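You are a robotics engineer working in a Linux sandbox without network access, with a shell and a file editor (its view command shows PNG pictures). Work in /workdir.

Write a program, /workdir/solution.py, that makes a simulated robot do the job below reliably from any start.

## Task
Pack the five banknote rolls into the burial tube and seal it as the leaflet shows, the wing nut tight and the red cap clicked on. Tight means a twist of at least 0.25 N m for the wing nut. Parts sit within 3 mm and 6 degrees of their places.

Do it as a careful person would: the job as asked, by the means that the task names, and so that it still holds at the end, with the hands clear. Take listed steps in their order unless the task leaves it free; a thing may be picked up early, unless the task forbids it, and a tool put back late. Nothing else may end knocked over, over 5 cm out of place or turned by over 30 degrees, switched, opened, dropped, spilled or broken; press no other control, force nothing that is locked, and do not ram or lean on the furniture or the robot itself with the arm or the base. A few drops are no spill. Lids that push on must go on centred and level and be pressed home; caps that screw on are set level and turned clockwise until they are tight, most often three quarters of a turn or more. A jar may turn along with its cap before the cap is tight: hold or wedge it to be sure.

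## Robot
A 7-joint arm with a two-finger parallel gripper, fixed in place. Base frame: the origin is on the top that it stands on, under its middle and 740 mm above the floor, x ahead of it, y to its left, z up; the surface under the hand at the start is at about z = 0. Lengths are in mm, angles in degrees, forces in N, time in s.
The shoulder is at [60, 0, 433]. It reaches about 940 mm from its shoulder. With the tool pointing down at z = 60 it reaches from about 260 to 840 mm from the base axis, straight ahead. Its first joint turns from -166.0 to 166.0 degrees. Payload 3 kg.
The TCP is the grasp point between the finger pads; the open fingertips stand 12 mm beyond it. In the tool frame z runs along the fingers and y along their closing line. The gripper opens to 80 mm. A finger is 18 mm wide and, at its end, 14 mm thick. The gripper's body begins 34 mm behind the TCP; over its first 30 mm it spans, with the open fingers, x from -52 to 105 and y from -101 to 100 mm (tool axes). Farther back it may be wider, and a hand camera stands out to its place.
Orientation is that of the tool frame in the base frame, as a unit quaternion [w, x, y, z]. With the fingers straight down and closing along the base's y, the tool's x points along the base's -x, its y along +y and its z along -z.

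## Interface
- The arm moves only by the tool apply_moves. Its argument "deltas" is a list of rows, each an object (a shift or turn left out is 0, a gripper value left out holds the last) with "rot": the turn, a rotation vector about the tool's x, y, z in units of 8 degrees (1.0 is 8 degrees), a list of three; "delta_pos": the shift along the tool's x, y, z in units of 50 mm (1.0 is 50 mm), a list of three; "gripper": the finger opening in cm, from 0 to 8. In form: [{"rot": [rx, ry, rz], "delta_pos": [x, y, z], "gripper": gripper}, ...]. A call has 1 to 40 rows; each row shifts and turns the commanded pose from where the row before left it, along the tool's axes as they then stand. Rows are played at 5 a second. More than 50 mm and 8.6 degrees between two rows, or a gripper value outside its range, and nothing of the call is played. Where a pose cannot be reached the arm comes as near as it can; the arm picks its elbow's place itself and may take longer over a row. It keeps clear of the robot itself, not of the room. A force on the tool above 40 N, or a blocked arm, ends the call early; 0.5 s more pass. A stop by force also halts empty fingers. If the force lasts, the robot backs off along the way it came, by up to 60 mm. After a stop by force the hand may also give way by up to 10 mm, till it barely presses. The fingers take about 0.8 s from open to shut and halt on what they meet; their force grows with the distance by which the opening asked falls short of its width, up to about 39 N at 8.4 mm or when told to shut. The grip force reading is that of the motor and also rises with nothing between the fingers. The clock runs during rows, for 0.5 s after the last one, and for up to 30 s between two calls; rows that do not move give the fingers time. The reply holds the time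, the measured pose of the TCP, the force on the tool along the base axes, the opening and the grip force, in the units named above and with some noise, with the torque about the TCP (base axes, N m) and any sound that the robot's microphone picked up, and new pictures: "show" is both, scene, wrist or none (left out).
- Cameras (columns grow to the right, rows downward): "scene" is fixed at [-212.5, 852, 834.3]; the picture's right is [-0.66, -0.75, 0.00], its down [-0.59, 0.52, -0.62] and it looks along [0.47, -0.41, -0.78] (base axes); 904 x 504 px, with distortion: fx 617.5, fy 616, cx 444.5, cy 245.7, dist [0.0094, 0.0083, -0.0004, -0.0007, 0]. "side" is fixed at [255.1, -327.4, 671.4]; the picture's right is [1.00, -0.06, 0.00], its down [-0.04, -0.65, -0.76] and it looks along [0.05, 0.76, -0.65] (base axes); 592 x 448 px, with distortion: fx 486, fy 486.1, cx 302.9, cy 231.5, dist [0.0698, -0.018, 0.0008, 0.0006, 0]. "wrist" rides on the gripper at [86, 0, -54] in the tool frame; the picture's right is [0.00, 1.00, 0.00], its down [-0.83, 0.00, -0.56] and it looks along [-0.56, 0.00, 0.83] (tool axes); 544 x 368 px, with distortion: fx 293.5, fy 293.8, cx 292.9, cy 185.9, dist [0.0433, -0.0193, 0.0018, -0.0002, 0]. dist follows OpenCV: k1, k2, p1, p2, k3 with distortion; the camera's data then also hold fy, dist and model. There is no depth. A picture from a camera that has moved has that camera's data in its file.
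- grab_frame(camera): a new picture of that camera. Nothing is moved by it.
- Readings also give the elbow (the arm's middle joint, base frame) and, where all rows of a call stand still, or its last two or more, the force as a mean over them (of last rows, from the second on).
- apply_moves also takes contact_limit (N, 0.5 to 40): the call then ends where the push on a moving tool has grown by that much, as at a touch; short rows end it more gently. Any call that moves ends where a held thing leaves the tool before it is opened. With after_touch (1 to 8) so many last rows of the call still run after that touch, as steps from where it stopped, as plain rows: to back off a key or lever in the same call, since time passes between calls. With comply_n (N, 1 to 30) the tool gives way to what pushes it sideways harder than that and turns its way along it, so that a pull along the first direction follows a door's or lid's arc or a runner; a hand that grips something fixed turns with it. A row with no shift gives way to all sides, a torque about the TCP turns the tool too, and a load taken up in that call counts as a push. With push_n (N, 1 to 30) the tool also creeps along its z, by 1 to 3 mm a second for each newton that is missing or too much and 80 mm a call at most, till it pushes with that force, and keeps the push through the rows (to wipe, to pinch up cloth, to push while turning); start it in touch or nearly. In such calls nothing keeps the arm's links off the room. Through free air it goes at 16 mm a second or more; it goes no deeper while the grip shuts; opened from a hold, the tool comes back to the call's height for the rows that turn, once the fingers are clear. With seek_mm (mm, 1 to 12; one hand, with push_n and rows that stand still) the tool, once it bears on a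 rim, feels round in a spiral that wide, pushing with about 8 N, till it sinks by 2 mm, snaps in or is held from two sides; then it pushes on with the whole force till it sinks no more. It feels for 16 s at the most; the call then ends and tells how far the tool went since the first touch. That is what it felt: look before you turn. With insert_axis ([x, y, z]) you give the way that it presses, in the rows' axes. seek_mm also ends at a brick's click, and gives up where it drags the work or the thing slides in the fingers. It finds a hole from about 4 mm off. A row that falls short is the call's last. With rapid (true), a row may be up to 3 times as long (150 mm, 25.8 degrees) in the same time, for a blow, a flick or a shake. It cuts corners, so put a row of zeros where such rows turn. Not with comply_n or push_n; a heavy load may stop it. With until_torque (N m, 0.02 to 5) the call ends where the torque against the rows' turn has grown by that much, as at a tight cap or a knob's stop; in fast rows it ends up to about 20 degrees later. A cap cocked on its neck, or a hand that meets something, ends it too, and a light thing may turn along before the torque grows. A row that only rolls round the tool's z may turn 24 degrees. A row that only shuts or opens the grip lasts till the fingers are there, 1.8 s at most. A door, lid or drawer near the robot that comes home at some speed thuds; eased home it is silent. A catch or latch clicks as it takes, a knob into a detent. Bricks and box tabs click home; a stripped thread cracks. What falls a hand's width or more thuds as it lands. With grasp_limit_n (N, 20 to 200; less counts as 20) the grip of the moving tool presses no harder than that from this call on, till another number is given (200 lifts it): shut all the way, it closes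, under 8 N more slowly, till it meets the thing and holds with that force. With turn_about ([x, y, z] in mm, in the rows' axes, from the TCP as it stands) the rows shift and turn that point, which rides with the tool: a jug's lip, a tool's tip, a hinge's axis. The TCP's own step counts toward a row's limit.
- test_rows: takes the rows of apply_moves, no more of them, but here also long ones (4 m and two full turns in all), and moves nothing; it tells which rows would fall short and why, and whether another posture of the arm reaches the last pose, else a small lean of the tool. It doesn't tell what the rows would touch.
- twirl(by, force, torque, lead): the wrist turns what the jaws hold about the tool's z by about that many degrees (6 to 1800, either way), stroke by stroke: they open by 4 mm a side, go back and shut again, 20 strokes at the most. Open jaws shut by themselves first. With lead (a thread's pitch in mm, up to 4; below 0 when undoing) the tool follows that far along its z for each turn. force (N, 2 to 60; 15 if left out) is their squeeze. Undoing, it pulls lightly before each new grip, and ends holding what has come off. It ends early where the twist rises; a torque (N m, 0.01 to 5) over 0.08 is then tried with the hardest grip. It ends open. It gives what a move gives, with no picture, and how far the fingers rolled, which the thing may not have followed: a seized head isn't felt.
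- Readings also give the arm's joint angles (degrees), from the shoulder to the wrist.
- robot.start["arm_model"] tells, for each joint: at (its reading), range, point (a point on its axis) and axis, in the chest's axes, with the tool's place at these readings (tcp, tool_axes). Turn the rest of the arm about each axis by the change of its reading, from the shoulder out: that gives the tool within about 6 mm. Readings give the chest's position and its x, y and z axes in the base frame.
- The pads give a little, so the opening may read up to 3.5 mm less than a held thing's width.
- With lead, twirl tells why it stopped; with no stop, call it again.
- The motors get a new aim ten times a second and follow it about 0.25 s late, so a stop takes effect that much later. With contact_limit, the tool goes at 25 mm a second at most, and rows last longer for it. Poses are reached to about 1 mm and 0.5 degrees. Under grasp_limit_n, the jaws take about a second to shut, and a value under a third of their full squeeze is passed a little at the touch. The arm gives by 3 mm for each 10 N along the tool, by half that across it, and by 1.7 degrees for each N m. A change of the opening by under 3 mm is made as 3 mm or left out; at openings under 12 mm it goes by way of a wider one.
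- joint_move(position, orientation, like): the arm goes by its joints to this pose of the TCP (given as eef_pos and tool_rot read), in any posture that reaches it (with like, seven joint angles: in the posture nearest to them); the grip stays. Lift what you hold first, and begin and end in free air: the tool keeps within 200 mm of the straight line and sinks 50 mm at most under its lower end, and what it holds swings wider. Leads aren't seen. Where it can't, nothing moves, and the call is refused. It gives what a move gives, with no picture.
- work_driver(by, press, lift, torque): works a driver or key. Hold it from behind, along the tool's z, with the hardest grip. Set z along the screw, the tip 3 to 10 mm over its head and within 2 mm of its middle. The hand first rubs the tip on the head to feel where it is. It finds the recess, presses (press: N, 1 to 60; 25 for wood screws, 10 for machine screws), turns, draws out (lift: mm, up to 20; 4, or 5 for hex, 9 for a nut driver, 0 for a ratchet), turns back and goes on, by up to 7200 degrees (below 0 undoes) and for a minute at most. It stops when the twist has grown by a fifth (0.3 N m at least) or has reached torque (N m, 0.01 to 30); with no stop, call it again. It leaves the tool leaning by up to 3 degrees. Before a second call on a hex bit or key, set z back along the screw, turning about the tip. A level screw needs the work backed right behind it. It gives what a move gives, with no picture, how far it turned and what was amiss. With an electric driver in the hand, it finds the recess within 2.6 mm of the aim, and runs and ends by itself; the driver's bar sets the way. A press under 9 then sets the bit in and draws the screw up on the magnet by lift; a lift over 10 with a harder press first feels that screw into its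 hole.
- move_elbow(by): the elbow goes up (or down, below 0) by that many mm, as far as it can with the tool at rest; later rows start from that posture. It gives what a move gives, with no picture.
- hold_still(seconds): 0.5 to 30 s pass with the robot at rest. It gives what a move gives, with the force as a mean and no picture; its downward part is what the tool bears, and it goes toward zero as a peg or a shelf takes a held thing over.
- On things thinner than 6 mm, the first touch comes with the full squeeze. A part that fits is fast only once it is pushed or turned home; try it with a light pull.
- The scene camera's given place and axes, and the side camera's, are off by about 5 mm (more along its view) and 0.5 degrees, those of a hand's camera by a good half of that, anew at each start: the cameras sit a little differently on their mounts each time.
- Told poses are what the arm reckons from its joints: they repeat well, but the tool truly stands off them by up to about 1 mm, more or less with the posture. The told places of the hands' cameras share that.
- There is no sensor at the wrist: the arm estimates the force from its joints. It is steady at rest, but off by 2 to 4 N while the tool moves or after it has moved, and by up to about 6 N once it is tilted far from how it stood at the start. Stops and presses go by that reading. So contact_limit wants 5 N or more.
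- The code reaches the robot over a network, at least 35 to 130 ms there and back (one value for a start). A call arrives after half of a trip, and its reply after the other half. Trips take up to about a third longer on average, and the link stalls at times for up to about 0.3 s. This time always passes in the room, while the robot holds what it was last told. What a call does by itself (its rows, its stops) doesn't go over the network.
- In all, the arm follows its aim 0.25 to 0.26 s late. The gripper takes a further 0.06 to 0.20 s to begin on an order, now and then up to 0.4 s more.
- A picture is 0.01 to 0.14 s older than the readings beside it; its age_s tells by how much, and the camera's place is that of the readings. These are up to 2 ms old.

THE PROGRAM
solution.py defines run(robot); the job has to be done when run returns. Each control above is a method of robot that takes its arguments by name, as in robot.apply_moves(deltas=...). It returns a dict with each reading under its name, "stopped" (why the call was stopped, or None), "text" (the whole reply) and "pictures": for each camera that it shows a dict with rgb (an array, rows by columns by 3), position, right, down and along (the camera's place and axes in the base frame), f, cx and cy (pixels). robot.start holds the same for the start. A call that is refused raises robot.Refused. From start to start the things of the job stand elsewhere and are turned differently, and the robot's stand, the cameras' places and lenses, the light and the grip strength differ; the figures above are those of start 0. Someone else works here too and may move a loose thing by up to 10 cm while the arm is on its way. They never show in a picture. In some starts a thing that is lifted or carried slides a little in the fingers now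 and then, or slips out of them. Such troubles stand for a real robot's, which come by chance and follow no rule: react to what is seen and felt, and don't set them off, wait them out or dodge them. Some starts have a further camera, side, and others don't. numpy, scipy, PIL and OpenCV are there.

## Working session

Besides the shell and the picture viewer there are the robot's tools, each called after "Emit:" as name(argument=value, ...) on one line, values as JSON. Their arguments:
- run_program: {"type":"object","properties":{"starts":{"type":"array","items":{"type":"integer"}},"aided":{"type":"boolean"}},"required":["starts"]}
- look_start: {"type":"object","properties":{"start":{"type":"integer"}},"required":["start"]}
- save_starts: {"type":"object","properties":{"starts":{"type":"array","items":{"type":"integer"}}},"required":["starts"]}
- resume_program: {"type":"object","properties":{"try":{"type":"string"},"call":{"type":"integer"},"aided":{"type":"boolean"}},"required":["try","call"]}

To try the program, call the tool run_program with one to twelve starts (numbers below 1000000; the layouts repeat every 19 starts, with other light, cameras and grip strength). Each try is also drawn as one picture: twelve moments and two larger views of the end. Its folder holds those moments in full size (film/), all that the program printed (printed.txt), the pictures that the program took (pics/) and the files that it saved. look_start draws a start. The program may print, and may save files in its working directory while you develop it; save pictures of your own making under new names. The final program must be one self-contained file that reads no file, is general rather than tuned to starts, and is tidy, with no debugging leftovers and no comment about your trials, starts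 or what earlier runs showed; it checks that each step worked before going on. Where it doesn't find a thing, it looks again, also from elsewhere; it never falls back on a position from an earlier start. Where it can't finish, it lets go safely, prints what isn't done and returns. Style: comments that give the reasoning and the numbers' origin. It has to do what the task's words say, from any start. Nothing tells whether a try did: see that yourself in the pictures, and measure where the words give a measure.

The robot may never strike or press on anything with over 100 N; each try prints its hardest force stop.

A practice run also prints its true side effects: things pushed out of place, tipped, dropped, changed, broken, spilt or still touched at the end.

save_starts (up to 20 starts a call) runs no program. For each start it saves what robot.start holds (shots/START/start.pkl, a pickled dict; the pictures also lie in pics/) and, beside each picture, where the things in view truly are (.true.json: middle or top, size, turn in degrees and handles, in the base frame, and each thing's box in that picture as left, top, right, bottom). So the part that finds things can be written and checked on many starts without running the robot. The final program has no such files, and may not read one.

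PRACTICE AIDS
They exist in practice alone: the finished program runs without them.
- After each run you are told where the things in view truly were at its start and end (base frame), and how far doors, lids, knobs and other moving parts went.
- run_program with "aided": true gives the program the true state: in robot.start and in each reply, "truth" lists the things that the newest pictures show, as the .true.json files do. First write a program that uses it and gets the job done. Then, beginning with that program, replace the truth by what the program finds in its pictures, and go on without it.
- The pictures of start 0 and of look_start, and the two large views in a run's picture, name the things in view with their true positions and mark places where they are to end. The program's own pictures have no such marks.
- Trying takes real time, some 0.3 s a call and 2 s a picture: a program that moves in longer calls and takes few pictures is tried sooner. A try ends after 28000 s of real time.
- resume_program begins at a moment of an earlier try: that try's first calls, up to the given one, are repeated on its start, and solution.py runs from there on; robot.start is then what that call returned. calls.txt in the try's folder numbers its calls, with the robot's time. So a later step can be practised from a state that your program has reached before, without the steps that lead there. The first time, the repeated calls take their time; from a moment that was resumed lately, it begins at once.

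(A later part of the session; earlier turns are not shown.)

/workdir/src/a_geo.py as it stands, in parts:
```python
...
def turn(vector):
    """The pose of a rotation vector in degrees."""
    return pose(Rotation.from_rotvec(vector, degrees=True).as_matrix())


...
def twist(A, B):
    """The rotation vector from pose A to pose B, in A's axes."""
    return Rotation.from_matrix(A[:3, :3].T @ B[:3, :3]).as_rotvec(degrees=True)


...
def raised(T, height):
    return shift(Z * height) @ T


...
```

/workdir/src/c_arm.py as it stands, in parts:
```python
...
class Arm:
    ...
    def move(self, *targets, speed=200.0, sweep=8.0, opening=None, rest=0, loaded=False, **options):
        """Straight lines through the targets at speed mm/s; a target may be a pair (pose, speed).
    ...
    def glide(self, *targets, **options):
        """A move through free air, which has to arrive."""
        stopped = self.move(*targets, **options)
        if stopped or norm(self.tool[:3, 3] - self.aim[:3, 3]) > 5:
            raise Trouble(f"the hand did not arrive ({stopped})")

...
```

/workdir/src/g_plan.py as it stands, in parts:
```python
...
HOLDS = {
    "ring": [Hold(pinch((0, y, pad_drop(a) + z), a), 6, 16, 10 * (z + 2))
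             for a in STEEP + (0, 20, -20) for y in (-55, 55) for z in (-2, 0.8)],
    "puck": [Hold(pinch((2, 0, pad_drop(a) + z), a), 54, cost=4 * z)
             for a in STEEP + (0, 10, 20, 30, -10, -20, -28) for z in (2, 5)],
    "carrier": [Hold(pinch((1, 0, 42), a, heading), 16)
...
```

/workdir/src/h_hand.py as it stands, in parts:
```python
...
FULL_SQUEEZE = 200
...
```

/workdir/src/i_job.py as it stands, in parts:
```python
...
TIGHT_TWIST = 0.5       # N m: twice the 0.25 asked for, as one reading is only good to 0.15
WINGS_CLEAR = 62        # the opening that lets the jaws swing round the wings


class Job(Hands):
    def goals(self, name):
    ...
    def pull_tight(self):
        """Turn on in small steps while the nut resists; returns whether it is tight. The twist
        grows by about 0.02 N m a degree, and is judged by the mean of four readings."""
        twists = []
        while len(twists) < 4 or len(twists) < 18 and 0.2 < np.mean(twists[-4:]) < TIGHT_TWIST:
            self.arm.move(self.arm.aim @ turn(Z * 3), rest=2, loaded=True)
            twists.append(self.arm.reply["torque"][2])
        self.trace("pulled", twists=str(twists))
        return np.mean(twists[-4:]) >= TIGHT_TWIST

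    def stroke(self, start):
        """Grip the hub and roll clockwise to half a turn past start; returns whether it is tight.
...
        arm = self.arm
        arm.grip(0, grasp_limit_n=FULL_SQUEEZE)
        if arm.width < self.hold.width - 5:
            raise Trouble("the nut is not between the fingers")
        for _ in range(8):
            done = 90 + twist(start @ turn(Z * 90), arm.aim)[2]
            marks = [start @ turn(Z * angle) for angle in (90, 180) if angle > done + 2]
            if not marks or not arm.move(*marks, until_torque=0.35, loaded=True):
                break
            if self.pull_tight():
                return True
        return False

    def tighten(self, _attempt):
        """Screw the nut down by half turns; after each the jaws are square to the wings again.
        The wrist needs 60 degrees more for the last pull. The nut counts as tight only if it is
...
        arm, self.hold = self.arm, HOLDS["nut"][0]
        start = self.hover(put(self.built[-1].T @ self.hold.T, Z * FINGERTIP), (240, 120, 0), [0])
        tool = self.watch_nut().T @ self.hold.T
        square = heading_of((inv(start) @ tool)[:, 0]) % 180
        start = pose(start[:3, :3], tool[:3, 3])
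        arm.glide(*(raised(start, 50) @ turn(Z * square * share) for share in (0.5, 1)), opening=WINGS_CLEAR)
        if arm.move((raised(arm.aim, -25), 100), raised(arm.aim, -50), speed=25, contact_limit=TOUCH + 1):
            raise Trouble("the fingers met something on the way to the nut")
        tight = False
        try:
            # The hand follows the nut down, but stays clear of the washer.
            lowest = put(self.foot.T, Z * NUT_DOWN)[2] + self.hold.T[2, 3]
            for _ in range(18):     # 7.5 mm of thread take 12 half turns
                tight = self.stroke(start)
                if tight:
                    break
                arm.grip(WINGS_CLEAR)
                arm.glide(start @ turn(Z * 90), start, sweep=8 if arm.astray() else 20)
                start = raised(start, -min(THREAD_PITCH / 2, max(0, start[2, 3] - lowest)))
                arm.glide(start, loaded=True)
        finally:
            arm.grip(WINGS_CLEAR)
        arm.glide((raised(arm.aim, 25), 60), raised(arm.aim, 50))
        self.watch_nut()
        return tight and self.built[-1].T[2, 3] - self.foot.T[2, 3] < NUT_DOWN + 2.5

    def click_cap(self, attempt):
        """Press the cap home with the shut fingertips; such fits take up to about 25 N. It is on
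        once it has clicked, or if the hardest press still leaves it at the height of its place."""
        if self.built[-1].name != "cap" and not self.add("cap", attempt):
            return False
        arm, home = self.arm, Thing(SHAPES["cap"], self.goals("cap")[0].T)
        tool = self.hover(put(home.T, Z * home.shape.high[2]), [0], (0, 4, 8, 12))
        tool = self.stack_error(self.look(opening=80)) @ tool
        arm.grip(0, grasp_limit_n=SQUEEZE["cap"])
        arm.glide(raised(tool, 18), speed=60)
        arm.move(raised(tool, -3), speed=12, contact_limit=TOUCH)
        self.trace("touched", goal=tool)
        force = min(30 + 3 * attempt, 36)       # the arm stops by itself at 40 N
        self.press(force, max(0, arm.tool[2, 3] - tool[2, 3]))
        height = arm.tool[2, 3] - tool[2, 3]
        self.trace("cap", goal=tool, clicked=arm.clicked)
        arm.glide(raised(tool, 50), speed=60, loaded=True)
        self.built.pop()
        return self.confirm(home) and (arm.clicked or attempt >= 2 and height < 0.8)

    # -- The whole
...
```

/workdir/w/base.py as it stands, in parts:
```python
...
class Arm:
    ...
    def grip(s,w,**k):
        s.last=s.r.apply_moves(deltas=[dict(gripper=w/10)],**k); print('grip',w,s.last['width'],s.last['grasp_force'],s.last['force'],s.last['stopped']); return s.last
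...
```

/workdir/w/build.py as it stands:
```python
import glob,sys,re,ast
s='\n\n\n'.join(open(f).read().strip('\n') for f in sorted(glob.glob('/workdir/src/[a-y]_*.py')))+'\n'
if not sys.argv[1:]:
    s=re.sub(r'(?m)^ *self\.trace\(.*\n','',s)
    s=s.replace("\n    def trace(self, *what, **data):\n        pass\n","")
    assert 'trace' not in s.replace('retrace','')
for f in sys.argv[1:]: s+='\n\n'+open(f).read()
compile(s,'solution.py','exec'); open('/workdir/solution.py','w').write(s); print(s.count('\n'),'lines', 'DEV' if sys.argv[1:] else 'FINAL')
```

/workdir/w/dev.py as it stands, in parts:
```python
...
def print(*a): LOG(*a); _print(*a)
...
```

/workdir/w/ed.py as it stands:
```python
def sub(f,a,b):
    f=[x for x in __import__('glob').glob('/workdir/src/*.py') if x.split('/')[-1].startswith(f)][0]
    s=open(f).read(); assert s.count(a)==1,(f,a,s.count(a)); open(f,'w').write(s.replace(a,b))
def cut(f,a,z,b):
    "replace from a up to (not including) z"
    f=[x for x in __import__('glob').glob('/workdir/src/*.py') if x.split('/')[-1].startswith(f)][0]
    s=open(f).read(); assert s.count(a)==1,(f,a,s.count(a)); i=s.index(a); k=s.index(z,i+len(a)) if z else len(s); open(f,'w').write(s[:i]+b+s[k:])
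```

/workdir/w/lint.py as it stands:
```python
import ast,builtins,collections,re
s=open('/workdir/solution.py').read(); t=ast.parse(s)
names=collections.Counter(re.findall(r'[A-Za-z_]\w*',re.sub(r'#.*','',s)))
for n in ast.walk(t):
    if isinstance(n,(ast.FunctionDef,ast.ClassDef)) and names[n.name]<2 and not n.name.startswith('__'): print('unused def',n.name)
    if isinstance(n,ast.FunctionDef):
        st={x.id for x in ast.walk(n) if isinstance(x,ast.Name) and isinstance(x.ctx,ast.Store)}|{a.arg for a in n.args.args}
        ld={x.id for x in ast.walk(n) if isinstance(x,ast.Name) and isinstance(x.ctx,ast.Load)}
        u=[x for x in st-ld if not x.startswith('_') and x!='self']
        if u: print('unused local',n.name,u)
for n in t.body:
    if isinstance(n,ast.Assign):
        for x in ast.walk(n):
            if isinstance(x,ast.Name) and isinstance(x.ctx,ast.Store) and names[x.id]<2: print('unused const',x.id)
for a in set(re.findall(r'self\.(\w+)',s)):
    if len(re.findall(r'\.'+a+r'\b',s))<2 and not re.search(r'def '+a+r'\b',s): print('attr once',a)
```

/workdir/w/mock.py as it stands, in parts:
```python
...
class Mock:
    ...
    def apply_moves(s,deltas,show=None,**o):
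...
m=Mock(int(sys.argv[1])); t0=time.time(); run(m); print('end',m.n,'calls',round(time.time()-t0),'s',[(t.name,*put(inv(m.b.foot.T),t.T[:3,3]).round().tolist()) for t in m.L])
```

```bash
cd /workdir; cp w/final_026.py solution.py; cut -c1-420 runs/031_start119/log.txt | sed "s/'//g; s/\.0,/,/g"; tail -n +349 runs/031_start119/calls.txt | awk '{printf "%.1f ", $2-p; p=$2}'
```

```text
start 737.2 F [-0.4, -0.3, 3.1] T [-0.13, -0.05, 0.0] w 61.5 {nut: -165, washer: 134, lid: -145, pipe: 23, ring: 152, carrier: -136, foot: -135.0} [246, -246, 183.0]
stroke 0 False 745.7 F [-0.1, -1.8, 1.1] T [-0.02, 0.01, 0.15] w 23.8 {nut: 14, washer: 134, lid: -145, pipe: 23, ring: 151, carrier: -136, foot: -135.0} [246, -246, 183.0]
stroke 1 False 758.5 F [-0.5, -1.3, 1.0] T [0.08, -0.1, -0.02] w 24.1 {nut: -166, washer: 134, lid: -145, pipe: 23, ring: 151, carrier: -136, foot: -135.0} [246, -246, 182.0]
stroke 2 False 770.2 F [0, -0.4, 0.7] T [-0.14, -0.08, 0.2] w 24.1 {nut: 15, washer: 134, lid: -145, pipe: 23, ring: 151, carrier: -136, foot: -135.0} [246, -246, 182.0]
stroke 3 False 781.9 F [-0.3, -0.6, 0.8] T [-0.2, -0.18, 0.21] w 24.5 {nut: -165, washer: 134, lid: -145, pipe: 23, ring: 151, carrier: -136, foot: -135.0} [246, -246, 181.0]
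stroke 4 False 793.7 F [-0.9, -1.6, 0.9] T [0.01, -0.21, 0.11] w 24.5 {nut: 15, washer: 134, lid: -146, pipe: 23, ring: 151, carrier: -136, foot: -135.0} [246, -246, 180.0]
stroke 5 False 809.0 F [-0.3, -1, 2.4] T [-0.05, -0.19, 0.04] w 24.1 {nut: -166, washer: 134, lid: -146, pipe: 23, ring: 151, carrier: -136, foot: -135.0} [246, -246, 180.0]
stroke 6 False 824.3 F [-0.8, -0.8, 0.6] T [-0.08, -0.17, 0.04] w 24.1 {nut: 15, washer: 134, lid: -146, pipe: 23, ring: 151, carrier: -136, foot: -135.0} [246, -246, 179.0]
stroke 7 False 838.4 F [0, -2, 0.9] T [-0.02, -0.22, 0.18] w 24.1 {nut: -165, washer: 134, lid: -146, pipe: 23, ring: 151, carrier: -136, foot: -135.0} [246, -246, 178.0]
stroke 8 False 850.0 F [-0.1, -0.6, 0.6] T [-0.09, -0.23, 0.07] w 24.5 {nut: 15, washer: 134, lid: -146, pipe: 23, ring: 151, carrier: -136, foot: -135.0} [246, -246, 178.0]
stroke 9 False 861.7 F [-0.2, -1.4, 0.7] T [-0.16, -0.21, 0.12] w 24.1 {nut: -166, washer: 134, lid: -146, pipe: 23, ring: 151, carrier: -136, foot: -135.0} [246, -246, 177.0]
stroke 10 False 873.4 F [-1.5, 0.3, 0.4] T [0.06, -0.37, -0.09] w 24.1 {nut: 15, washer: 134, lid: -146, pipe: 23, ring: 151, carrier: -136, foot: -135.0} [246, -246, 177.0]
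stroke 11 False 885.1 F [-1.6, -0.3, 1.6] T [0.02, -0.25, 0.14] w 24.5 {nut: -165, washer: 134, lid: -146, pipe: 23, ring: 151, carrier: -136, foot: -135.0} [246, -246, 176.0]
   #411 STOP apply_moves: stopped in row 6: the torque grew by the amount asked; the commanded pose is now the measured one
stroke 12 True 892.9 F [-0.2, -1.8, 1.9] T [0, -0.03, 0.17] w 21.1 {nut: 170, washer: 134, lid: -146, pipe: 22, ring: 151, carrier: -136, foot: -136.0} [246, -246, 176.0]
[(-0.06, 24.1), (0.42, 23.5), (0.6, 23.1), (0.38, 23.1), (0.61, 23.1)] at 48.7310986311556
tight 899.5 F [-1.6, -0.3, 1.7] T [-0.09, -0.04, 0.61] w 23.1 {nut: 161, washer: 134, lid: -146, pipe: 22, ring: 151, carrier: -137, foot: -136.0} [246, -246, 176.0]
end 903.7 F [0.2, 0, -1.2] T [-0.18, -0.04, 0.09] w 61.9 {nut: 160, washer: 134, lid: -146, pipe: 22, ring: 151, carrier: -137, foot: -136.0} [246, -246, 176.0]
737.3 1.4 1.2 5.8 0.1 1.2 2.6 0.8 1.1 7.0 0.1 1.2 2.6 0.8 1.2 5.8 0.1 1.2 2.6 0.8 1.2 5.8 0.1 1.1 2.6 0.8 1.4 5.8 0.1 1.2 2.6 0.8 1.2 9.4 0.0 1.2 2.6 0.8 1.3 9.4 0.1 1.2 2.6 0.8 1.2 8.2 0.1 1.2 2.6 0.7 1.2 5.8 0.1 1.2 2.6 0.8 1.2 5.8 0.1 1.2 2.6 0.8 1.2 5.8 0.1 1.2 2.6 0.8 1.2 5.8 0.0 1.3 2.5 0.8 1.4 1.8 0.1 1.2 1.7 1.2 1.2 1.2 0.1 1.5 1.2 1.4 0.1 
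```

```bash
cd /workdir; python3 - <<'E'
import sys; sys.path.insert(0,'w')
from ed import *
sub('i_',"""WINGS_CLEAR = 62        # the opening that lets the jaws swing round the wings
""","""WINGS_CLEAR = 62        # the opening that lets the jaws swing round the wings
HUB_CLEAR = 24          # the opening that leaves nearly 3 mm on each side of the nut's hub
STROKE = 194            # half a turn, and 14 degrees of slack for the fingers to close behind the wings
""")
cut('i_',"    def stroke(self, start):","        arm, self.hold = self.arm, HOLDS",'''    def stroke(self, start):
        """Roll clockwise to a stroke past start; returns whether the nut is tight. The fingers' sides
        push the wings: a grip on the hub would rock the tube and shake the carrier out of its place.
        The torque stop lies above the reading's noise, and each stop is checked by pulling on."""
        arm = self.arm
        arm.grip(HUB_CLEAR, grasp_limit_n=FULL_SQUEEZE)
        for _ in range(8):
            done = 90 + twist(start @ turn(Z * 90), arm.aim)[2]
            marks = [start @ turn(Z * angle) for angle in (90, STROKE) if angle > done + 2]
            if not marks or not arm.move(*marks, until_torque=0.35, loaded=True):
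                break
            if self.pull_tight():
                return True
        return False

    def tighten(self, _attempt):
        """Screw the nut down by half turns, after each of which the wings stand as before. The wrist
        needs 45 degrees beyond a stroke for the last pull. The nut counts as tight only if it is
        also seen down on the washer, since a crossed thread would resist as well."""
''')
sub('i_',"len(twists) < 18 and","len(twists) < 15 and")
E
python3 - <<'E'
for s,a,b in((119,262,288),(115,330,470)):
    L=[l.split() for l in open(f'/workdir/runs/026_start{s}/calls.txt')]; t=[float(l[1]) for l in L]
    print(s,' '.join(f"{l[0]}{'J' if l[3][0]=='j' else ''}:{t[k]-t[k-1]:.1f}" for k,l in enumerate(L) if a<=k<b))
E
cat > solution.py <<'E'
def run(robot):
    s=robot.start; print(s['eef_pos'],s['force'],s['width'],s['grasp_force'],s['stopped'])
    s=robot.apply_moves(deltas=[{}]*3); print(s['width'],s['grasp_force'])
E
```

```text
119 263:1.0 264:2.0 265:1.4 266J:5.3 267:0.8 268:1.1 269:0.8 270:1.2 271:1.8 272:1.2 273:1.4 274:1.0 275:2.1 276J:1.6 277:0.8 278J:3.5 279:0.8 280J:5.3 281:1.2 282:1.0 283:0.8 284:1.3 285:1.7 286:1.6 287:2.0 288J:1.2
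115 331:0.7 332:1.0 333:0.8 334:1.2 335:1.7 336:1.7 337:1.9 338J:2.6 339:0.7 340:1.9 341:0.7 342:1.3 343:3.0 344:1.0 345:1.1 346:1.2 347J:3.1 348J:3.5 349:0.7 350:3.0 351:2.6 352:1.3 353:4.3 354:2.3 355:5.4 356:0.7 357:1.4 358:6.5 359:1.1 360:5.4 361:0.7 362:1.2 363:5.7 364:2.2 365:2.6 366:0.7 367:1.1 368:4.3 369:1.1 370:1.1 371:1.2 372:1.1 373:2.8 374:1.3 375:2.5 376:0.8 377:1.3 378:6.5 379:1.9 380:2.7 381:0.7 382:1.3 383:8.5 384:2.3 385:2.6 386:0.7 387:1.4 388:8.1 389:1.4 390:2.5 391:0.8 392:1.3 393:1.3 394:1.1 395:1.2 396:1.1 397:1.1 398:5.8 399:1.1 400:2.6 401:0.7 402:1.4 403:8.6 404:1.1 405:1.2 406:1.1 407:1.1 408:1.2 409:2.5 410:0.8 411:1.3 412:5.8 413:1.1 414:2.6 415:0.8 416:1.3 417:5.8 418:1.3 419:2.7 420:0.7 421:1.3 422:5.4 423:1.1 424:2.6 425:0.7 426:1.4 427:3.2 428:1.1 429:1.1 430:1.2 431:1.1 432:3.7 433:1.1 434:1.2 435:1.1 436:1.2 437:1.3 438:1.5 439:1.1 440J:5.5 441:0.8 442:3.7 443:2.6 444:1.3 445:2.0 446:1.1 447:1.2 448:1.1 449:1.2 450:1.1 451:1.4 452:0.9 453J:3.5 454:0.7 455J:1.9 456:0.8 457J:6.9 458:0.7 459:1.0 460:0.8 461:1.2 462:1.7 463:1.4 464:2.1 465J:5.6 466:0.7 467:1.6 468:0.7 469:1.2 470:1.3
```

Emit:
resume_program(try="026_start119", call=272)

```text
start 119: the program ran to its end; ended at 582 s after 1 calls; force stops 0; side effects: none; picture: runs/032_start119/film.png
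truly, at the start (base frame, mm): seal ring middle [387.0, -161.0, 17.0], turned -135.0 degrees; drying puck middle [221.0, -122.0, 15.0], turned -139.0 degrees; roll carrier middle [290.0, -50.0, 32.0], turned -135.0 degrees; orange banknote roll middle [503.0, -141.0, 41.0], turned 40.0 degrees; orange banknote roll middle [520.0, 45.0, 12.0], turned 136.0 degrees; orange banknote roll middle [602.0, -133.0, 12.0], turned -131.0 degrees; orange banknote roll middle [393.0, 90.0, 41.0], turned -39.0 degrees; orange banknote roll middle [516.0, -41.0, 41.0], turned -118.0 degrees; drain pipe middle [175.0, -368.0, 63.0], turned 38.0 degrees; tube lid middle [46.0, -293.0, 24.0], turned -135.0 degrees; sealing washer middle [-116.0, -397.0, 9.0], turned 60.0 degrees; wing nut middle [98.0, -551.0, 19.0], turned 125.0 degrees; rod cap middle [13.0, -504.0, 16.0], turned -154.0 degrees; burial tube leaflet middle [412.0, -412.0, 133.0], turned -135.0 degrees; tube foot middle [246.0, -246.0, 101.0], turned -135.0 degrees; green parts board middle [225.0, -225.0, 8.0], turned -135.0 degrees
truly, at the end (base frame, mm): seal ring middle [246.0, -246.0, 21.0], turned 151.0 degrees; drying puck middle [246.0, -246.0, 39.0], turned -75.0 degrees; roll carrier middle [246.0, -245.0, 70.0], turned -136.0 degrees; orange banknote roll middle [277.0, -229.0, 83.0], turned 94.0 degrees; orange banknote roll middle [230.0, -276.0, 83.0], turned 98.0 degrees; orange banknote roll middle [271.0, -270.0, 83.0], turned 78.0 degrees; orange banknote roll middle [241.0, -210.0, 83.0], turned -3.0 degrees; orange banknote roll middle [212.0, -238.0, 83.0], turned 107.0 degrees; drain pipe middle [246.0, -245.0, 79.0], turned 23.0 degrees; tube lid middle [110.0, -318.0, 24.0], turned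 -134.0 degrees; sealing washer middle [-116.0, -397.0, 9.0], turned 60.0 degrees; wing nut middle [98.0, -551.0, 19.0], turned 125.0 degrees; rod cap middle [13.0, -502.0, 15.0], turned 120.0 degrees; green parts board middle [225.0, -225.0, 8.0], turned -135.0 degrees; tube foot middle [246.0, -245.0, 101.0], turned -135.0 degrees; burial tube leaflet middle [412.0, -412.0, 133.0], turned -135.0 degrees
[45.2, -297.6, 41.1] [0.8, -0.5, 1.1] 0.0 24.0 None
0.0 24.0
```

```bash
cd /workdir; export OMP_NUM_THREADS=1 OPENBLAS_NUM_THREADS=1; python3 - <<'E'
import sys; sys.path.insert(0,'w')
from ed import *
sub('i_',"""        \"\"\"Turn on in small steps while the nut resists; returns whether it is tight. The twist
        grows by""","""        \"\"\"Turn on in small steps while the nut resists, till it is tight; returns the twist. That
        grows by""")
sub('i_',"""        return np.mean(twists[-4:]) >= TIGHT_TWIST
""","""        return np.mean(twists[-4:])
""")
sub('i_',"""            if self.pull_tight():
                return True
""","""            reached = self.pull_tight()
            if reached >= TIGHT_TWIST:
                print(f"The nut resists with {reached:.2f} N m.")
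                return True
""")
sub('i_',"""        arm.glide(raised(tool, 50), speed=60, loaded=True)
        self.built.pop()
""","""        arm.glide(raised(tool, 50), speed=60, loaded=True)
        print("The cap has clicked." if arm.clicked else "No click was heard from the cap.")
        self.built.pop()
""")
E
cp -r src w/src_033; python3 w/build.py; python3 w/lint.py; grep -n '.\{111,\}' solution.py; sed -n '/def pull_tight/,/def click_cap/p' solution.py; timeout 550 python3 w/mock.py 14 2>&1 | tail -8 | cut -c1-160; python3 w/build.py; md5sum solution.py
```

```text
2216 lines FINAL
unused local limbs ['pitch', 'eye']
    def pull_tight(self):
        """Turn on in small steps while the nut resists, till it is tight; returns the twist. That
        grows by about 0.02 N m a degree, and is judged by the mean of four readings."""
        twists = []
        while len(twists) < 4 or len(twists) < 15 and 0.2 < np.mean(twists[-4:]) < TIGHT_TWIST:
            self.arm.move(self.arm.aim @ turn(Z * 3), rest=2, loaded=True)
            twists.append(self.arm.reply["torque"][2])
        return np.mean(twists[-4:])

    def stroke(self, start):
        """Roll clockwise to a stroke past start; returns whether the nut is tight. The fingers' sides
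        push the wings: a grip on the hub would rock the tube and shake the carrier out of its place.
        The torque stop lies above the reading's noise, and each stop is checked by pulling on."""
        arm = self.arm
        arm.grip(HUB_CLEAR, grasp_limit_n=FULL_SQUEEZE)
        for _ in range(8):
            done = 90 + twist(start @ turn(Z * 90), arm.aim)[2]
            marks = [start @ turn(Z * angle) for angle in (90, STROKE) if angle > done + 2]
            if not marks or not arm.move(*marks, until_torque=0.35, loaded=True):
                break
            reached = self.pull_tight()
            if reached >= TIGHT_TWIST:
                print(f"The nut resists with {reached:.2f} N m.")
                return True
        return False

    def tighten(self, _attempt):
        """Screw the nut down by half turns, after each of which the wings stand as before. The wrist
        needs 45 degrees beyond a stroke for the last pull. The nut counts as tight only if it is
        also seen down on the washer, since a crossed thread would resist as well."""
        arm, self.hold = self.arm, HOLDS["nut"][0]
        start = self.hover(put(self.built[-1].T @ self.hold.T, Z * FINGERTIP), (240, 120, 0), [0])
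        tool = self.watch_nut().T @ self.hold.T
        square = heading_of((inv(start) @ tool)[:, 0]) % 180
        start = pose(start[:3, :3], tool[:3, 3])
        arm.glide(*(raised(start, 50) @ turn(Z * square * share) for share in (0.5, 1)), opening=WINGS_CLEAR)
        if arm.move((raised(arm.aim, -25), 100), raised(arm.aim, -50), speed=25, contact_limit=TOUCH + 1):
            raise Trouble("the fingers met something on the way to the nut")
        tight = False
        try:
            # The hand follows the nut down, but stays clear of the washer.
            lowest = put(self.foot.T, Z * NUT_DOWN)[2] + self.hold.T[2, 3]
            for _ in range(18):     # 7.5 mm of thread take 12 half turns
                tight = self.stroke(start)
                if tight:
                    break
                arm.grip(WINGS_CLEAR)
                arm.glide(start @ turn(Z * 90), start, sweep=8 if arm.astray() else 20)
                start = raised(start, -min(THREAD_PITCH / 2, max(0, start[2, 3] - lowest)))
                arm.glide(start, loaded=True)
        finally:
            arm.grip(WINGS_CLEAR)
        arm.glide((raised(arm.aim, 25), 60), raised(arm.aim, 50))
        self.watch_nut()
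        return tight and self.built[-1].T[2, 3] - self.foot.T[2, 3] < NUT_DOWN + 2.5

    def click_cap(self, attempt):
The nut is not yet as it should be.
The nut is not yet as it should be.
The nut is not yet as it should be.
The nut is not yet as it should be.
The nut is not yet as it should be.
Stopped: seven attempts with the nut failed. Not done: tighten the nut, put the cap on, click the cap home.
  !! call 956 gap -2.2
end 956 calls 178 s [('ring', 0.0, 0.0, 10.0), ('puck', 0.0, 0.0, 24.0), ('carrier', 0.0, 0.0, 38.0), ('roll', 35.0, 0.0, 42.0), ('roll', 11.0, -33.0, 42.0), ('
2216 lines FINAL
545d2d12c410a6cc58272a6bd1b3d73b  solution.py
```

```bash
cd /workdir && md5sum solution.py && wc -l solution.py && ls && ls w && cat src/i_job.py
```

```text
545d2d12c410a6cc58272a6bd1b3d73b  solution.py
2216 solution.py
pics
runs
shots
solution.py
src
start0
w
base.py
build.py
cam.py
d1.py
d2.py
d3.py
dev.py
drops.py
e1.py
e2.py
e3.py
e4.py
e5.py
ed.py
emb.py
final_026.py
kin.py
l0.png
l1.png
l2.png
l3.png
lib.py
lint.py
m.png
m2.png
meas.py
mock.py
mos.py
o1.txt
o2.txt
odd.pkl
p1.py
pm.py
po.py
pr.py
r1.py
sc0.png
sc12.png
sc16.png
sc4.png
sc8.png
src_017
src_019
src_023
src_024
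src_026
src_033
state.py
strokes.py
t1.py
t10.py
t11.py
t12.py
t13.py
t14.py
t15.py
t16.py
t17.py
t18.py
t19.py
t2.py
t20.py
t21.py
t22.py
t23.py
t24.py
t25.py
t26.py
t27.py
t28.py
t29.py
t3.py
t30.py
t31.py
t32.py
t33.py
t34.py
t35.py
t36.py
t37.py
t38.py
t39.py
t4.py
t40.py
t41.py
t42.py
t43.py
t44.py
t45.py
t46.py
t5.py
t6.py
t7.py
t8.py
t9.py
tr.py
yaw.py


# ---------------------------------------------------------------------------------------------
# The job

# The hand cannot follow these parts all the way down beside the rod; they slide the rest (mm).
FALL = {"ring": 25, "puck": 65, "carrier": 20, "roll": 11}

TIGHT_TWIST = 0.5       # N m: twice the 0.25 asked for, as one reading is only good to 0.15
WINGS_CLEAR = 62        # the opening that lets the jaws swing round the wings
HUB_CLEAR = 24          # the opening that leaves nearly 3 mm on each side of the nut's hub
STROKE = 194            # half a turn, and 14 degrees of slack for the fingers to close behind the wings


class Job(Hands):
    def goals(self, name):
        """Where the next part of this name belongs. The nut may start at any turn."""
        if name == "roll":
            # The cups on the robot's side are hardest to reach, so they are filled while the
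            # cups beside them are still empty.
            cups = [self.built[2].T @ shift(cup + Z * CUP_FLOOR) for cup in CUPS]
            cup = min((T for T in cups if gap(put(T, [30 * Z]), self.built[3:]) > 10),
                      key=lambda T: norm(T[:3, 3] - SHOULDER))
            return [Goal(cup, CUP_RIM - CUP_FLOOR, (0, FALL[name]))]
        seat = self.foot.T @ shift(Z * SEATS[name])
        return [Goal(seat @ turn(Z * yaw), ROD_TIP - SEATS[name], (0, FALL.get(name, 3)), peek=True)
                for yaw in (range(0, 180, 15) if name == "nut" else [0])]

    # -- Finding the next part

    def examine(self, name, place, *old):
        """Close looks for a part near a place: from above, then at a slant, which tells its height
        and which end is which. What is found takes the old one's place among the loose things."""
        views, facing, thing, others = [], None, None, self.screens(*old)
        for lean in (25, 2, 2):     # from 215 mm a pixel is 0.7 mm; the big parts need a wider view
            views.append(self.look_at(place, 215 if SHAPES[name].radius < 40 else 300, facing, 180, lean))
            found = self.search(name, views, place, old)
            if thing:       # what the earlier looks made of it stays in the running
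                thing = fit(thing, views, others, [2, 2, 2, 3, 3, 3], (2, 1.5))
                found.append(self.settled(merit_of(thing, views, others), thing, views, others))
            merit, thing = max(found, key=lambda f: f[0], default=(0, None))
            self.trace("examined", thing=(old or [thing])[0], found=thing, views=views, merit=merit)
            if merit < (0.5 if len(views) == 1 else 1) * sure(name):
                break
            place, lying, clear = thing.middle, abs(thing.T[2, 2]) < 0.7, 1
            if name == "cap" or name == "roll" and lying:
                thing, clear = right_way_up(thing, views, others)
                self.trace("ends", thing=thing, found=thing, views=views, clear=clear)
            needed = 3 if name in ("washer", "nut") and tilt_of(thing.T) > 1 else 2
            if len(views) >= needed and (clear >= 1 or len(views) == 3):
                self.loose = [t for t in self.loose if t not in old] + [thing]
                return True
            # The cap's hole shows from its ends; its dome and a roll's print show from the sides.
            endwise = lying and name == "cap" and len(views) == 1
            facing = heading_of(thing.T[:, 2] if lying else -self.arm.tool[:, 0]) + (0 if endwise else 90)
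        self.loose = [t for t in self.loose if t not in old]
        return False

    def find(self, name):
        """The parts of this name that are surely seen. If there are none, those in doubt get a
        close look; then the whole table is searched again, each time from elsewhere."""
        def known(doubt):
            return [t for t in self.loose if t.name == name and t.doubt == doubt]

        for thing in () if known(False) else known(True):
            self.examine(name, thing.middle, thing)
        for x, facing in ((0, 90), (-170, 0), (150, 0)):       # the board's middle and its long edges
            if known(False):
                break
            for _, guess in self.search(name, self.sweep(x, facing))[:3]:
                if self.examine(name, guess.middle):
                    break
        return known(False)

    # -- Getting it into the hand

    def free_places(self, shape, *but):
        """Open places on the board, the most open and the best to reach first."""
        grid = level_grid(np.arange(-110, 111, 20.0), np.arange(-310, 311, 20.0), BOARD_TOP)
        grid, things = put(self.board.T, grid).reshape(-1, 3), self.things(self.table, self.board, *but)
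        low, high = (gap(grid[:, None] + Z * z, things, far=far) for z, far in ((8, 70), (110, 160)))
        merit = low + 0.5 * high - 0.15 * np.abs(norm(grid - SHOULDER * [1, 1, 0], axis=1) - 400)
        inside = (BOARD_HALF - np.abs(put(inv(self.board.T), grid)[:, :2])).min(1)
        places = []
        for k in np.argsort(-merit):
            fits = min(low[k] - 10, inside[k] + 8) > shape.high[0]
            if fits and all(norm(grid[k] - place) > 70 for place in places):
                places.append(grid[k])
        return places[:5]

    def rests(self, shape, *but):
        """Goals at open places: first standing, then also lying for the parts that can."""
        standing = turned(UPRIGHT, 30, SYMMETRY[shape.name]) if shape.name in SYMMETRY else UPRIGHT
        lying = turned([tipped(LYING[shape.name])], 60) if shape.name in LYING else []
        for attitudes in (standing, lying):
            for place, R in itertools.product(self.free_places(shape, *but), attitudes):
                yield Goal(resting(shape, R, place), fall=(0, 8))

    def stopover(self, shape, plan_for, goals, *but):
        """What plan_for makes of the first rest from which the part can be taken to its goal;
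        failing that, of the first rest that it can reach at all."""
        fallback = None
        for rest in self.rests(shape, *but):
            plan = plan_for([rest])
            if plan and Choice([Thing(shape, rest.T)], self.things(*but), self.arm.q).transfer(goals):
                return plan
            fallback = fallback or plan
        return fallback

    def pulls(self, roll):
        """The level moves, of up to 12 cm, that are free for the arm, the held pipe and a roll in it."""
        arm, things = self.arm, self.things(roll)
        pipe, fixed = self.held.moved(arm.aim), self.things(roll, self.table, self.board)
        for heading in range(0, 360, 15):
            ways = np.outer(np.arange(10, 121, 10), spin(2, heading) @ X)
            tools = np.array([shift(way) @ arm.aim for way in ways])
            trail = follow(arm.q[None], tools)[0, 1:]
            free = ((gap(pipe.skin + ways[:, None], fixed) > 2) & (room(tools, arm.width, things) > TIGHT)
                    & (gap(roll.skin + 3 * Z + ways[:, None], things) > 1)
                    & (arm_gap(trail, things) > ARM_MARGIN) & (headroom(trail).min(1) > 0))
            yield from ways[np.logical_and.accumulate(free)]

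    def rake(self, roll):
        """Draw a roll that is beyond the fingers' reach toward the robot, with the pipe held over
        it like a beaker. The pipe's rim keeps 3 mm above the board, which is under a roll's middle."""
        arm, pipes = self.arm, self.find("pipe")
        # The pipe's bore is 104 mm and a roll 65 mm long, so it may be about 20 mm off centre.
        offsets = level_grid(*[np.arange(-21, 22, 7.0)] * 2, BOARD_TOP + 3).reshape(-1, 3)
        over = [Thing(SHAPES["pipe"], shift(roll.middle * [1, 1, 0] + offset)) for offset in offsets]
        distance = norm(roll.middle - SHOULDER)     # the nearer the pipe is set down, the better
        goals = [Goal(pipe.T, cost=(norm(pipe.middle - SHOULDER) - distance + 50) / 2) for pipe in over
                 if gap(roll.skin, [pipe]) > 6 and gap(pipe.skin, self.things(self.table, self.board)) > 4]
        plan = Choice(pipes, self.things(), arm.q).transfer(goals)
        if not plan:
            raise Trouble("a roll is beyond the hand's reach")
        pipe, berth = plan[0], plan[3]
        self.trace("rake", hold=plan[1], take=plan[2].cost, leave=plan[3].cost)
        self.take(*plan[:3])
        self.travel(berth.q)
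        seat = self.aim_load(berth)
        arm.glide(raised(seat, berth.top[2, 3] - seat[2, 3]))
        arm.glide(seat, speed=25, contact_limit=TOUCH)
        way = min(self.pulls(roll), key=lambda way: norm(roll.middle + way - SHOULDER), default=0 * Z)
        arm.glide(shift(way) @ seat, shift(way - 4 * unit(way)) @ seat, speed=20, contact_limit=TOUCH)
        self.trace("raked", way=way)
        self.replace(roll, Thing(roll.shape, shift(way) @ roll.T, doubt=True))
        arm.glide(raised(arm.aim, berth.top[2, 3] - seat[2, 3]), speed=60)
        self.set_aside(Goal(pipe.T, fall=(0, 8)))

    def fetch(self, name):
        """Take a part in a hold that gets it to its place; returns the berth there. If there is no
        such hold, the part is first set down at an open place."""
        for _ in range(4):
            parts, goals = self.find(name), self.goals(name)
            choice = Choice(parts, self.things(), self.arm.q, self.shunned)
            plan = choice.transfer(goals)
            if plan:
                self.trace("plan " + name, hold=plan[1], take=plan[2].cost, leave=plan[3].cost)
                self.take(*plan[:3])
                return plan[3]
            plan = self.stopover(SHAPES[name], choice.transfer, goals, *parts[:len(parts) == 1])
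            if plan:
                self.trace("restage", place=plan[3].goal.T[:3, 3], hold=plan[1], take=plan[2].cost, leave=plan[3].cost)
                self.take(*plan[:3])
                self.loose.append(self.deliver(plan[3]))
            elif name == "roll" and parts:
                self.rake(parts[0])
            else:
                break
        raise Trouble(f"the hand finds no way to put the {name} in its place")

    def way_to(self, goals):
        """A berth at one of the goals for the load as it sits in the hand now, or None."""
        hold = Hold(inv(self.held.T), self.hold.width)
        return best_berth(self.held.shape, hold, goals, self.things(), self.arm.q)

    def set_aside(self, *rather):
        """Put the load down at one of these goals, or else at an open place."""
        berth = self.way_to(rather) or self.stopover(self.held.shape, self.way_to, self.goals(self.held.name))
        if not berth:
            raise Trouble(f"there is no place to put the {self.held.name} down")
        thing = self.deliver(berth)
        self.loose.append(Thing(thing.shape, thing.T, doubt=True))

    # -- Putting it in its place

    def carrier_turn(self):
        """By how much the carrier is turned from the leaflet's way, one cup toward the leaflet."""
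        return wrap(heading_of(self.built[2].T[:, 0]) - self.heading, 72)

    def crank(self, goal):
        """A roll that goes in off centre turns the carrier; still held, it serves as a crank to
        turn it back. Its play in the cup takes up one degree."""
        self.arm.move(raised(self.arm.tool, 1), speed=10)       # pressed on, the carrier would tilt
        goal.T = self.watch_carrier(self.look()) @ goal.T
        off = self.carrier_turn()
        if abs(off) > 1.5:
            rod, cup = self.foot.T[:3, 3], goal.T[:3, 3]
            way = put(about(rod, turn(-Z * (off + np.sign(off)))), cup) - cup
            self.arm.move(shift(way) @ self.arm.aim, speed=8, contact_limit=TOUCH, loaded=True)
            self.trace("cranked", off=off)
            goal.T = self.watch_carrier(self.look()) @ goal.T

    def deliver(self, berth):
        """Bring the held part to a berth and leave it there; returns it as it should stand."""
        shape, goal = self.held.shape, berth.goal
        try:
            self.lower(berth, self.bring(berth))
            if goal.depth and shape.name == "roll":
                self.crank(goal)
            if goal.depth and shape.name == "lid":
                self.press(18, 3)     # on top of the 7 N of the landing
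        except Trouble:     # what slips out right over its place may still land in it
            if self.grips() or norm((self.held.moved(self.arm.tool).T - goal.T)[:2, 3]) > 10:
                raise
        self.let_go(berth.top[2, 3])
        return Thing(shape, goal.T @ berth.turned_by)

    def sight(self, thing, view):
        """A part that should be at its place on the stack: as it fits best there, and as it fits
        best hanging higher up, each with its merit."""
        error, others = self.stack_error(view), self.screens()
        seated = fit(thing.moved(error), [view], others, [1, 1, 0.5, 0.5, 0.5, 3], (3, 2, 1.5))
        hung = best_motion(seated, np.array([shift(Z * h) for h in np.arange(4, 70, 1.5)]), [view], others)[1]
        hung = best_motion(hung, shakes(hung.middle, [1, 1, 2, 4, 4, 3]), [view], others)[1]
        hung = fit(hung, [view], others, [2, 2, 3, 4, 4, 4], (3, 2, 1.5))
        self.trace("placed", thing=thing, found=seated, views=[view], merit=merit_of(seated, [view], others), sights=evidence(seated, [view], others)[1], free=merit_of(hung, [view], others), dz=hung.middle[2] - seated.middle[2], tilt=tilt_of(hung.T))
        return [(merit_of(t, [view], others), unspun(t.moved(inv(error)), thing)) for t in (seated, hung)]

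    def confirm(self, thing, share=0.8):
        """See that the part is at its place, if need be from a second side, and count it as built.
        If it isn't, it counts as loose again."""
        for facing in (None, 90, 135):
            view = (self.look(opening=80) if facing is None else
                    self.look_at(thing.middle, 220, heading_of(-self.arm.tool[:, 0]) + facing, 180, 10))
            # The hanging fit has more freedom, so it has to be better by 15 % to count. If it ends
            # within the place's tolerance all the same, it is just the better fit of a seated part.
            (merit, seated), (other, hung) = self.sight(thing, view)
            if other > 1.15 * merit and hung.middle[2] - thing.middle[2] < 3.5 and tilt_of(hung.T) < 6:
                merit, seated = other, hung
            if merit > share * sure(thing.name) and other < 1.15 * merit:
                self.built.append(seated)
                return True
        self.loose.append(hung if other > 1.2 * sure(thing.name) else Thing(thing.shape, thing.T, doubt=True))
        return False

    def add(self, name, attempt):
        """One attempt to put a part in its place. One that is still held is first tried as it is."""
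        as_it_is = self.held and self.held.name == name and attempt % 3     # every third time, grip anew
        berth = self.way_to(self.goals(name)) if as_it_is else None
        if self.held and not berth:
            self.set_aside()
        if berth or self.find(name):
            return self.confirm(self.deliver(berth or self.fetch(name)))
        print(f"The {name} is not on the table; it may have got to its place after all.")
        return self.confirm(Thing(SHAPES[name], self.goals(name)[0].T), 0.6)

    def square_carrier(self, attempt):
        """See from above that the full carrier stands square: 3 degrees put a roll 2 mm off its
        place. If it doesn't, the last roll is put in once more, which cranks it."""
        if len(self.built) < 8 and not self.add("roll", attempt):
            return False
        self.watch_carrier(self.look_at(self.built[2].middle, 260))
        self.trace("square", off=self.carrier_turn())
        if abs(self.carrier_turn()) < 3:
            return True
        roll = self.built.pop()
        again = attempt < 3 and Choice([roll], self.things(), self.arm.q).transfer(self.goals("roll"))
        (self.loose if again else self.built).append(roll)
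        return not again

    # -- Screwing the nut down and pressing the cap on

    def hover(self, tip, rolls, leans):
        """Go 50 mm over the pose that has the fingertips at a point, turned so that the hand can
        then roll through these angles, and leaning as little as the arm allows; returns that pose.
        A rod near the robot leaves little choice between a folded elbow and the camera mast, so if
        need be the joints may go right to their ends."""
        for lean, spare in itertools.product(leans, (3, 1, -1)):
            ways = []
            for heading in range(0, 360, 10):
                start = shift(tip) @ stance(heading, lean) @ shift(-Z * FINGERTIP)
                path = [start @ turn(Z * angle) for angle in rolls] + [raised(start, 50)]
                found = best_posture(path, self.things(), self.arm.q, spare)
                ways += [(found[0], found[1][-1], start)] if found else []
            if ways:
                _, q, start = min(ways, key=lambda way: way[0])
                self.travel(q)
                return start
        raise Trouble("the hand cannot get over the rod")

    def watch_nut(self):
        """Measure the nut's turn and height on the rod; returns it as the arm has to aim at it."""
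        view, nut = self.look(opening=80), self.built.pop()
        error, others = self.stack_error(view), self.screens()
        down = Thing(nut.shape, error @ self.foot.T @ shift(Z * NUT_DOWN))
        steps = np.array([shift(Z * height) for height in range(9)])
        starts = (Thing(nut.shape, down.T @ turn(Z * yaw)) for yaw in range(0, 180, 4))
        _, found = max((best_motion(s, steps, [view], others, "fine") for s in starts), key=lambda f: f[0])
        found = fit(found, [view], others, [0.4, 0.4, 1, 0, 0, 3], (2, 1.5))
        self.trace("nut", thing=down, found=found, views=[view], merit=merit_of(found, [view], others))
        seen = merit_of(found, [view], others) > 0.7 * sure("nut")
        self.built.append(found.moved(inv(error)) if seen else nut)
        if not seen:
            raise Trouble("the nut is not seen on the rod")
        return found

    def pull_tight(self):
        """Turn on in small steps while the nut resists, till it is tight; returns the twist. That
        grows by about 0.02 N m a degree, and is judged by the mean of four readings."""
        twists = []
        while len(twists) < 4 or len(twists) < 15 and 0.2 < np.mean(twists[-4:]) < TIGHT_TWIST:
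            self.arm.move(self.arm.aim @ turn(Z * 3), rest=2, loaded=True)
            twists.append(self.arm.reply["torque"][2])
        self.trace("pulled", twists=str(twists))
        return np.mean(twists[-4:])

    def stroke(self, start):
        """Roll clockwise to a stroke past start; returns whether the nut is tight. The fingers' sides
        push the wings: a grip on the hub would rock the tube and shake the carrier out of its place.
        The torque stop lies above the reading's noise, and each stop is checked by pulling on."""
        arm = self.arm
        arm.grip(HUB_CLEAR, grasp_limit_n=FULL_SQUEEZE)
        for _ in range(8):
            done = 90 + twist(start @ turn(Z * 90), arm.aim)[2]
            marks = [start @ turn(Z * angle) for angle in (90, STROKE) if angle > done + 2]
            if not marks or not arm.move(*marks, until_torque=0.35, loaded=True):
                break
            reached = self.pull_tight()
            if reached >= TIGHT_TWIST:
                print(f"The nut resists with {reached:.2f} N m.")
                return True
        return False

    def tighten(self, _attempt):
        """Screw the nut down by half turns, after each of which the wings stand as before. The wrist
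        needs 45 degrees beyond a stroke for the last pull. The nut counts as tight only if it is
        also seen down on the washer, since a crossed thread would resist as well."""
        arm, self.hold = self.arm, HOLDS["nut"][0]
        start = self.hover(put(self.built[-1].T @ self.hold.T, Z * FINGERTIP), (240, 120, 0), [0])
        tool = self.watch_nut().T @ self.hold.T
        square = heading_of((inv(start) @ tool)[:, 0]) % 180
        start = pose(start[:3, :3], tool[:3, 3])
        arm.glide(*(raised(start, 50) @ turn(Z * square * share) for share in (0.5, 1)), opening=WINGS_CLEAR)
        if arm.move((raised(arm.aim, -25), 100), raised(arm.aim, -50), speed=25, contact_limit=TOUCH + 1):
            raise Trouble("the fingers met something on the way to the nut")
        tight = False
        try:
            # The hand follows the nut down, but stays clear of the washer.
            lowest = put(self.foot.T, Z * NUT_DOWN)[2] + self.hold.T[2, 3]
            for _ in range(18):     # 7.5 mm of thread take 12 half turns
                tight = self.stroke(start)
                if tight:
                    break
                arm.grip(WINGS_CLEAR)
                arm.glide(start @ turn(Z * 90), start, sweep=8 if arm.astray() else 20)
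                start = raised(start, -min(THREAD_PITCH / 2, max(0, start[2, 3] - lowest)))
                arm.glide(start, loaded=True)
        finally:
            arm.grip(WINGS_CLEAR)
        arm.glide((raised(arm.aim, 25), 60), raised(arm.aim, 50))
        self.watch_nut()
        return tight and self.built[-1].T[2, 3] - self.foot.T[2, 3] < NUT_DOWN + 2.5

    def click_cap(self, attempt):
        """Press the cap home with the shut fingertips; such fits take up to about 25 N. It is on
        once it has clicked, or if the hardest press still leaves it at the height of its place."""
        if self.built[-1].name != "cap" and not self.add("cap", attempt):
            return False
        arm, home = self.arm, Thing(SHAPES["cap"], self.goals("cap")[0].T)
        tool = self.hover(put(home.T, Z * home.shape.high[2]), [0], (0, 4, 8, 12))
        tool = self.stack_error(self.look(opening=80)) @ tool
        arm.grip(0, grasp_limit_n=SQUEEZE["cap"])
        arm.glide(raised(tool, 18), speed=60)
        arm.move(raised(tool, -3), speed=12, contact_limit=TOUCH)
        self.trace("touched", goal=tool)
        force = min(30 + 3 * attempt, 36)       # the arm stops by itself at 40 N
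        self.press(force, max(0, arm.tool[2, 3] - tool[2, 3]))
        height = arm.tool[2, 3] - tool[2, 3]
        self.trace("cap", goal=tool, clicked=arm.clicked)
        arm.glide(raised(tool, 50), speed=60, loaded=True)
        print("The cap has clicked." if arm.clicked else "No click was heard from the cap.")
        self.built.pop()
        return self.confirm(home) and (arm.clicked or attempt >= 2 and height < 0.8)

    # -- The whole

    def persist(self, name, work):
        """Try a step till it has worked. After trouble, what was known of the part is in doubt."""
        self.shunned = []
        for attempt in range(7):
            try:
                if work(attempt):
                    return
                print(f"The {name} is not yet as it should be.")
            except self.mishaps as trouble:
                print(f"Trouble with the {name}: {trouble}.")
                self.shunned.append(self.hold)
                self.back_off()
                for thing in self.loose:
                    thing.doubt |= thing.name == name or self.hold in HOLDS[thing.name]
        raise Trouble(f"seven attempts with the {name} failed")

    def steps(self):
        """The leaflet's steps: what each does, the part it is about, and one attempt at it."""
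        for name in ["ring", "puck", "carrier"] + ["roll"] * 5 + ["pipe", "lid", "washer", "nut", "cap"]:
            if name == "pipe":
                yield "square the carrier", "roll", self.square_carrier
            yield f"put the {name} on", name, partial(self.add, name)
            if name == "nut":
                yield "tighten the nut", name, self.tighten
        yield "click the cap home", "cap", self.click_cap

    def withdraw(self):
        """Let go of any load, on something that bears it, and take the hand clear."""
        arm = self.arm
        if self.held:
            try:
                self.set_aside()
            except self.mishaps:        # then straight down, till it is borne
                arm.move(raised(arm.tool, -arm.tool[2, 3]), speed=25, contact_limit=TOUCH)
                arm.grip(self.hold.width + 8)
        arm.move((raised(arm.tool, 16), 40), raised(arm.tool, 60), speed=100)


def run(robot):
    job = Job(robot)
    steps = list(job.steps())
    try:
        job.survey()
        while steps:
            job.persist(*steps[0][1:])
            steps.pop(0)
        print("The tube is packed and sealed.")
    except job.mishaps as trouble:
        print(f"Stopped: {trouble}. Not done: {', '.join(step[0] for step in steps)}.")
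    job.withdraw()
```

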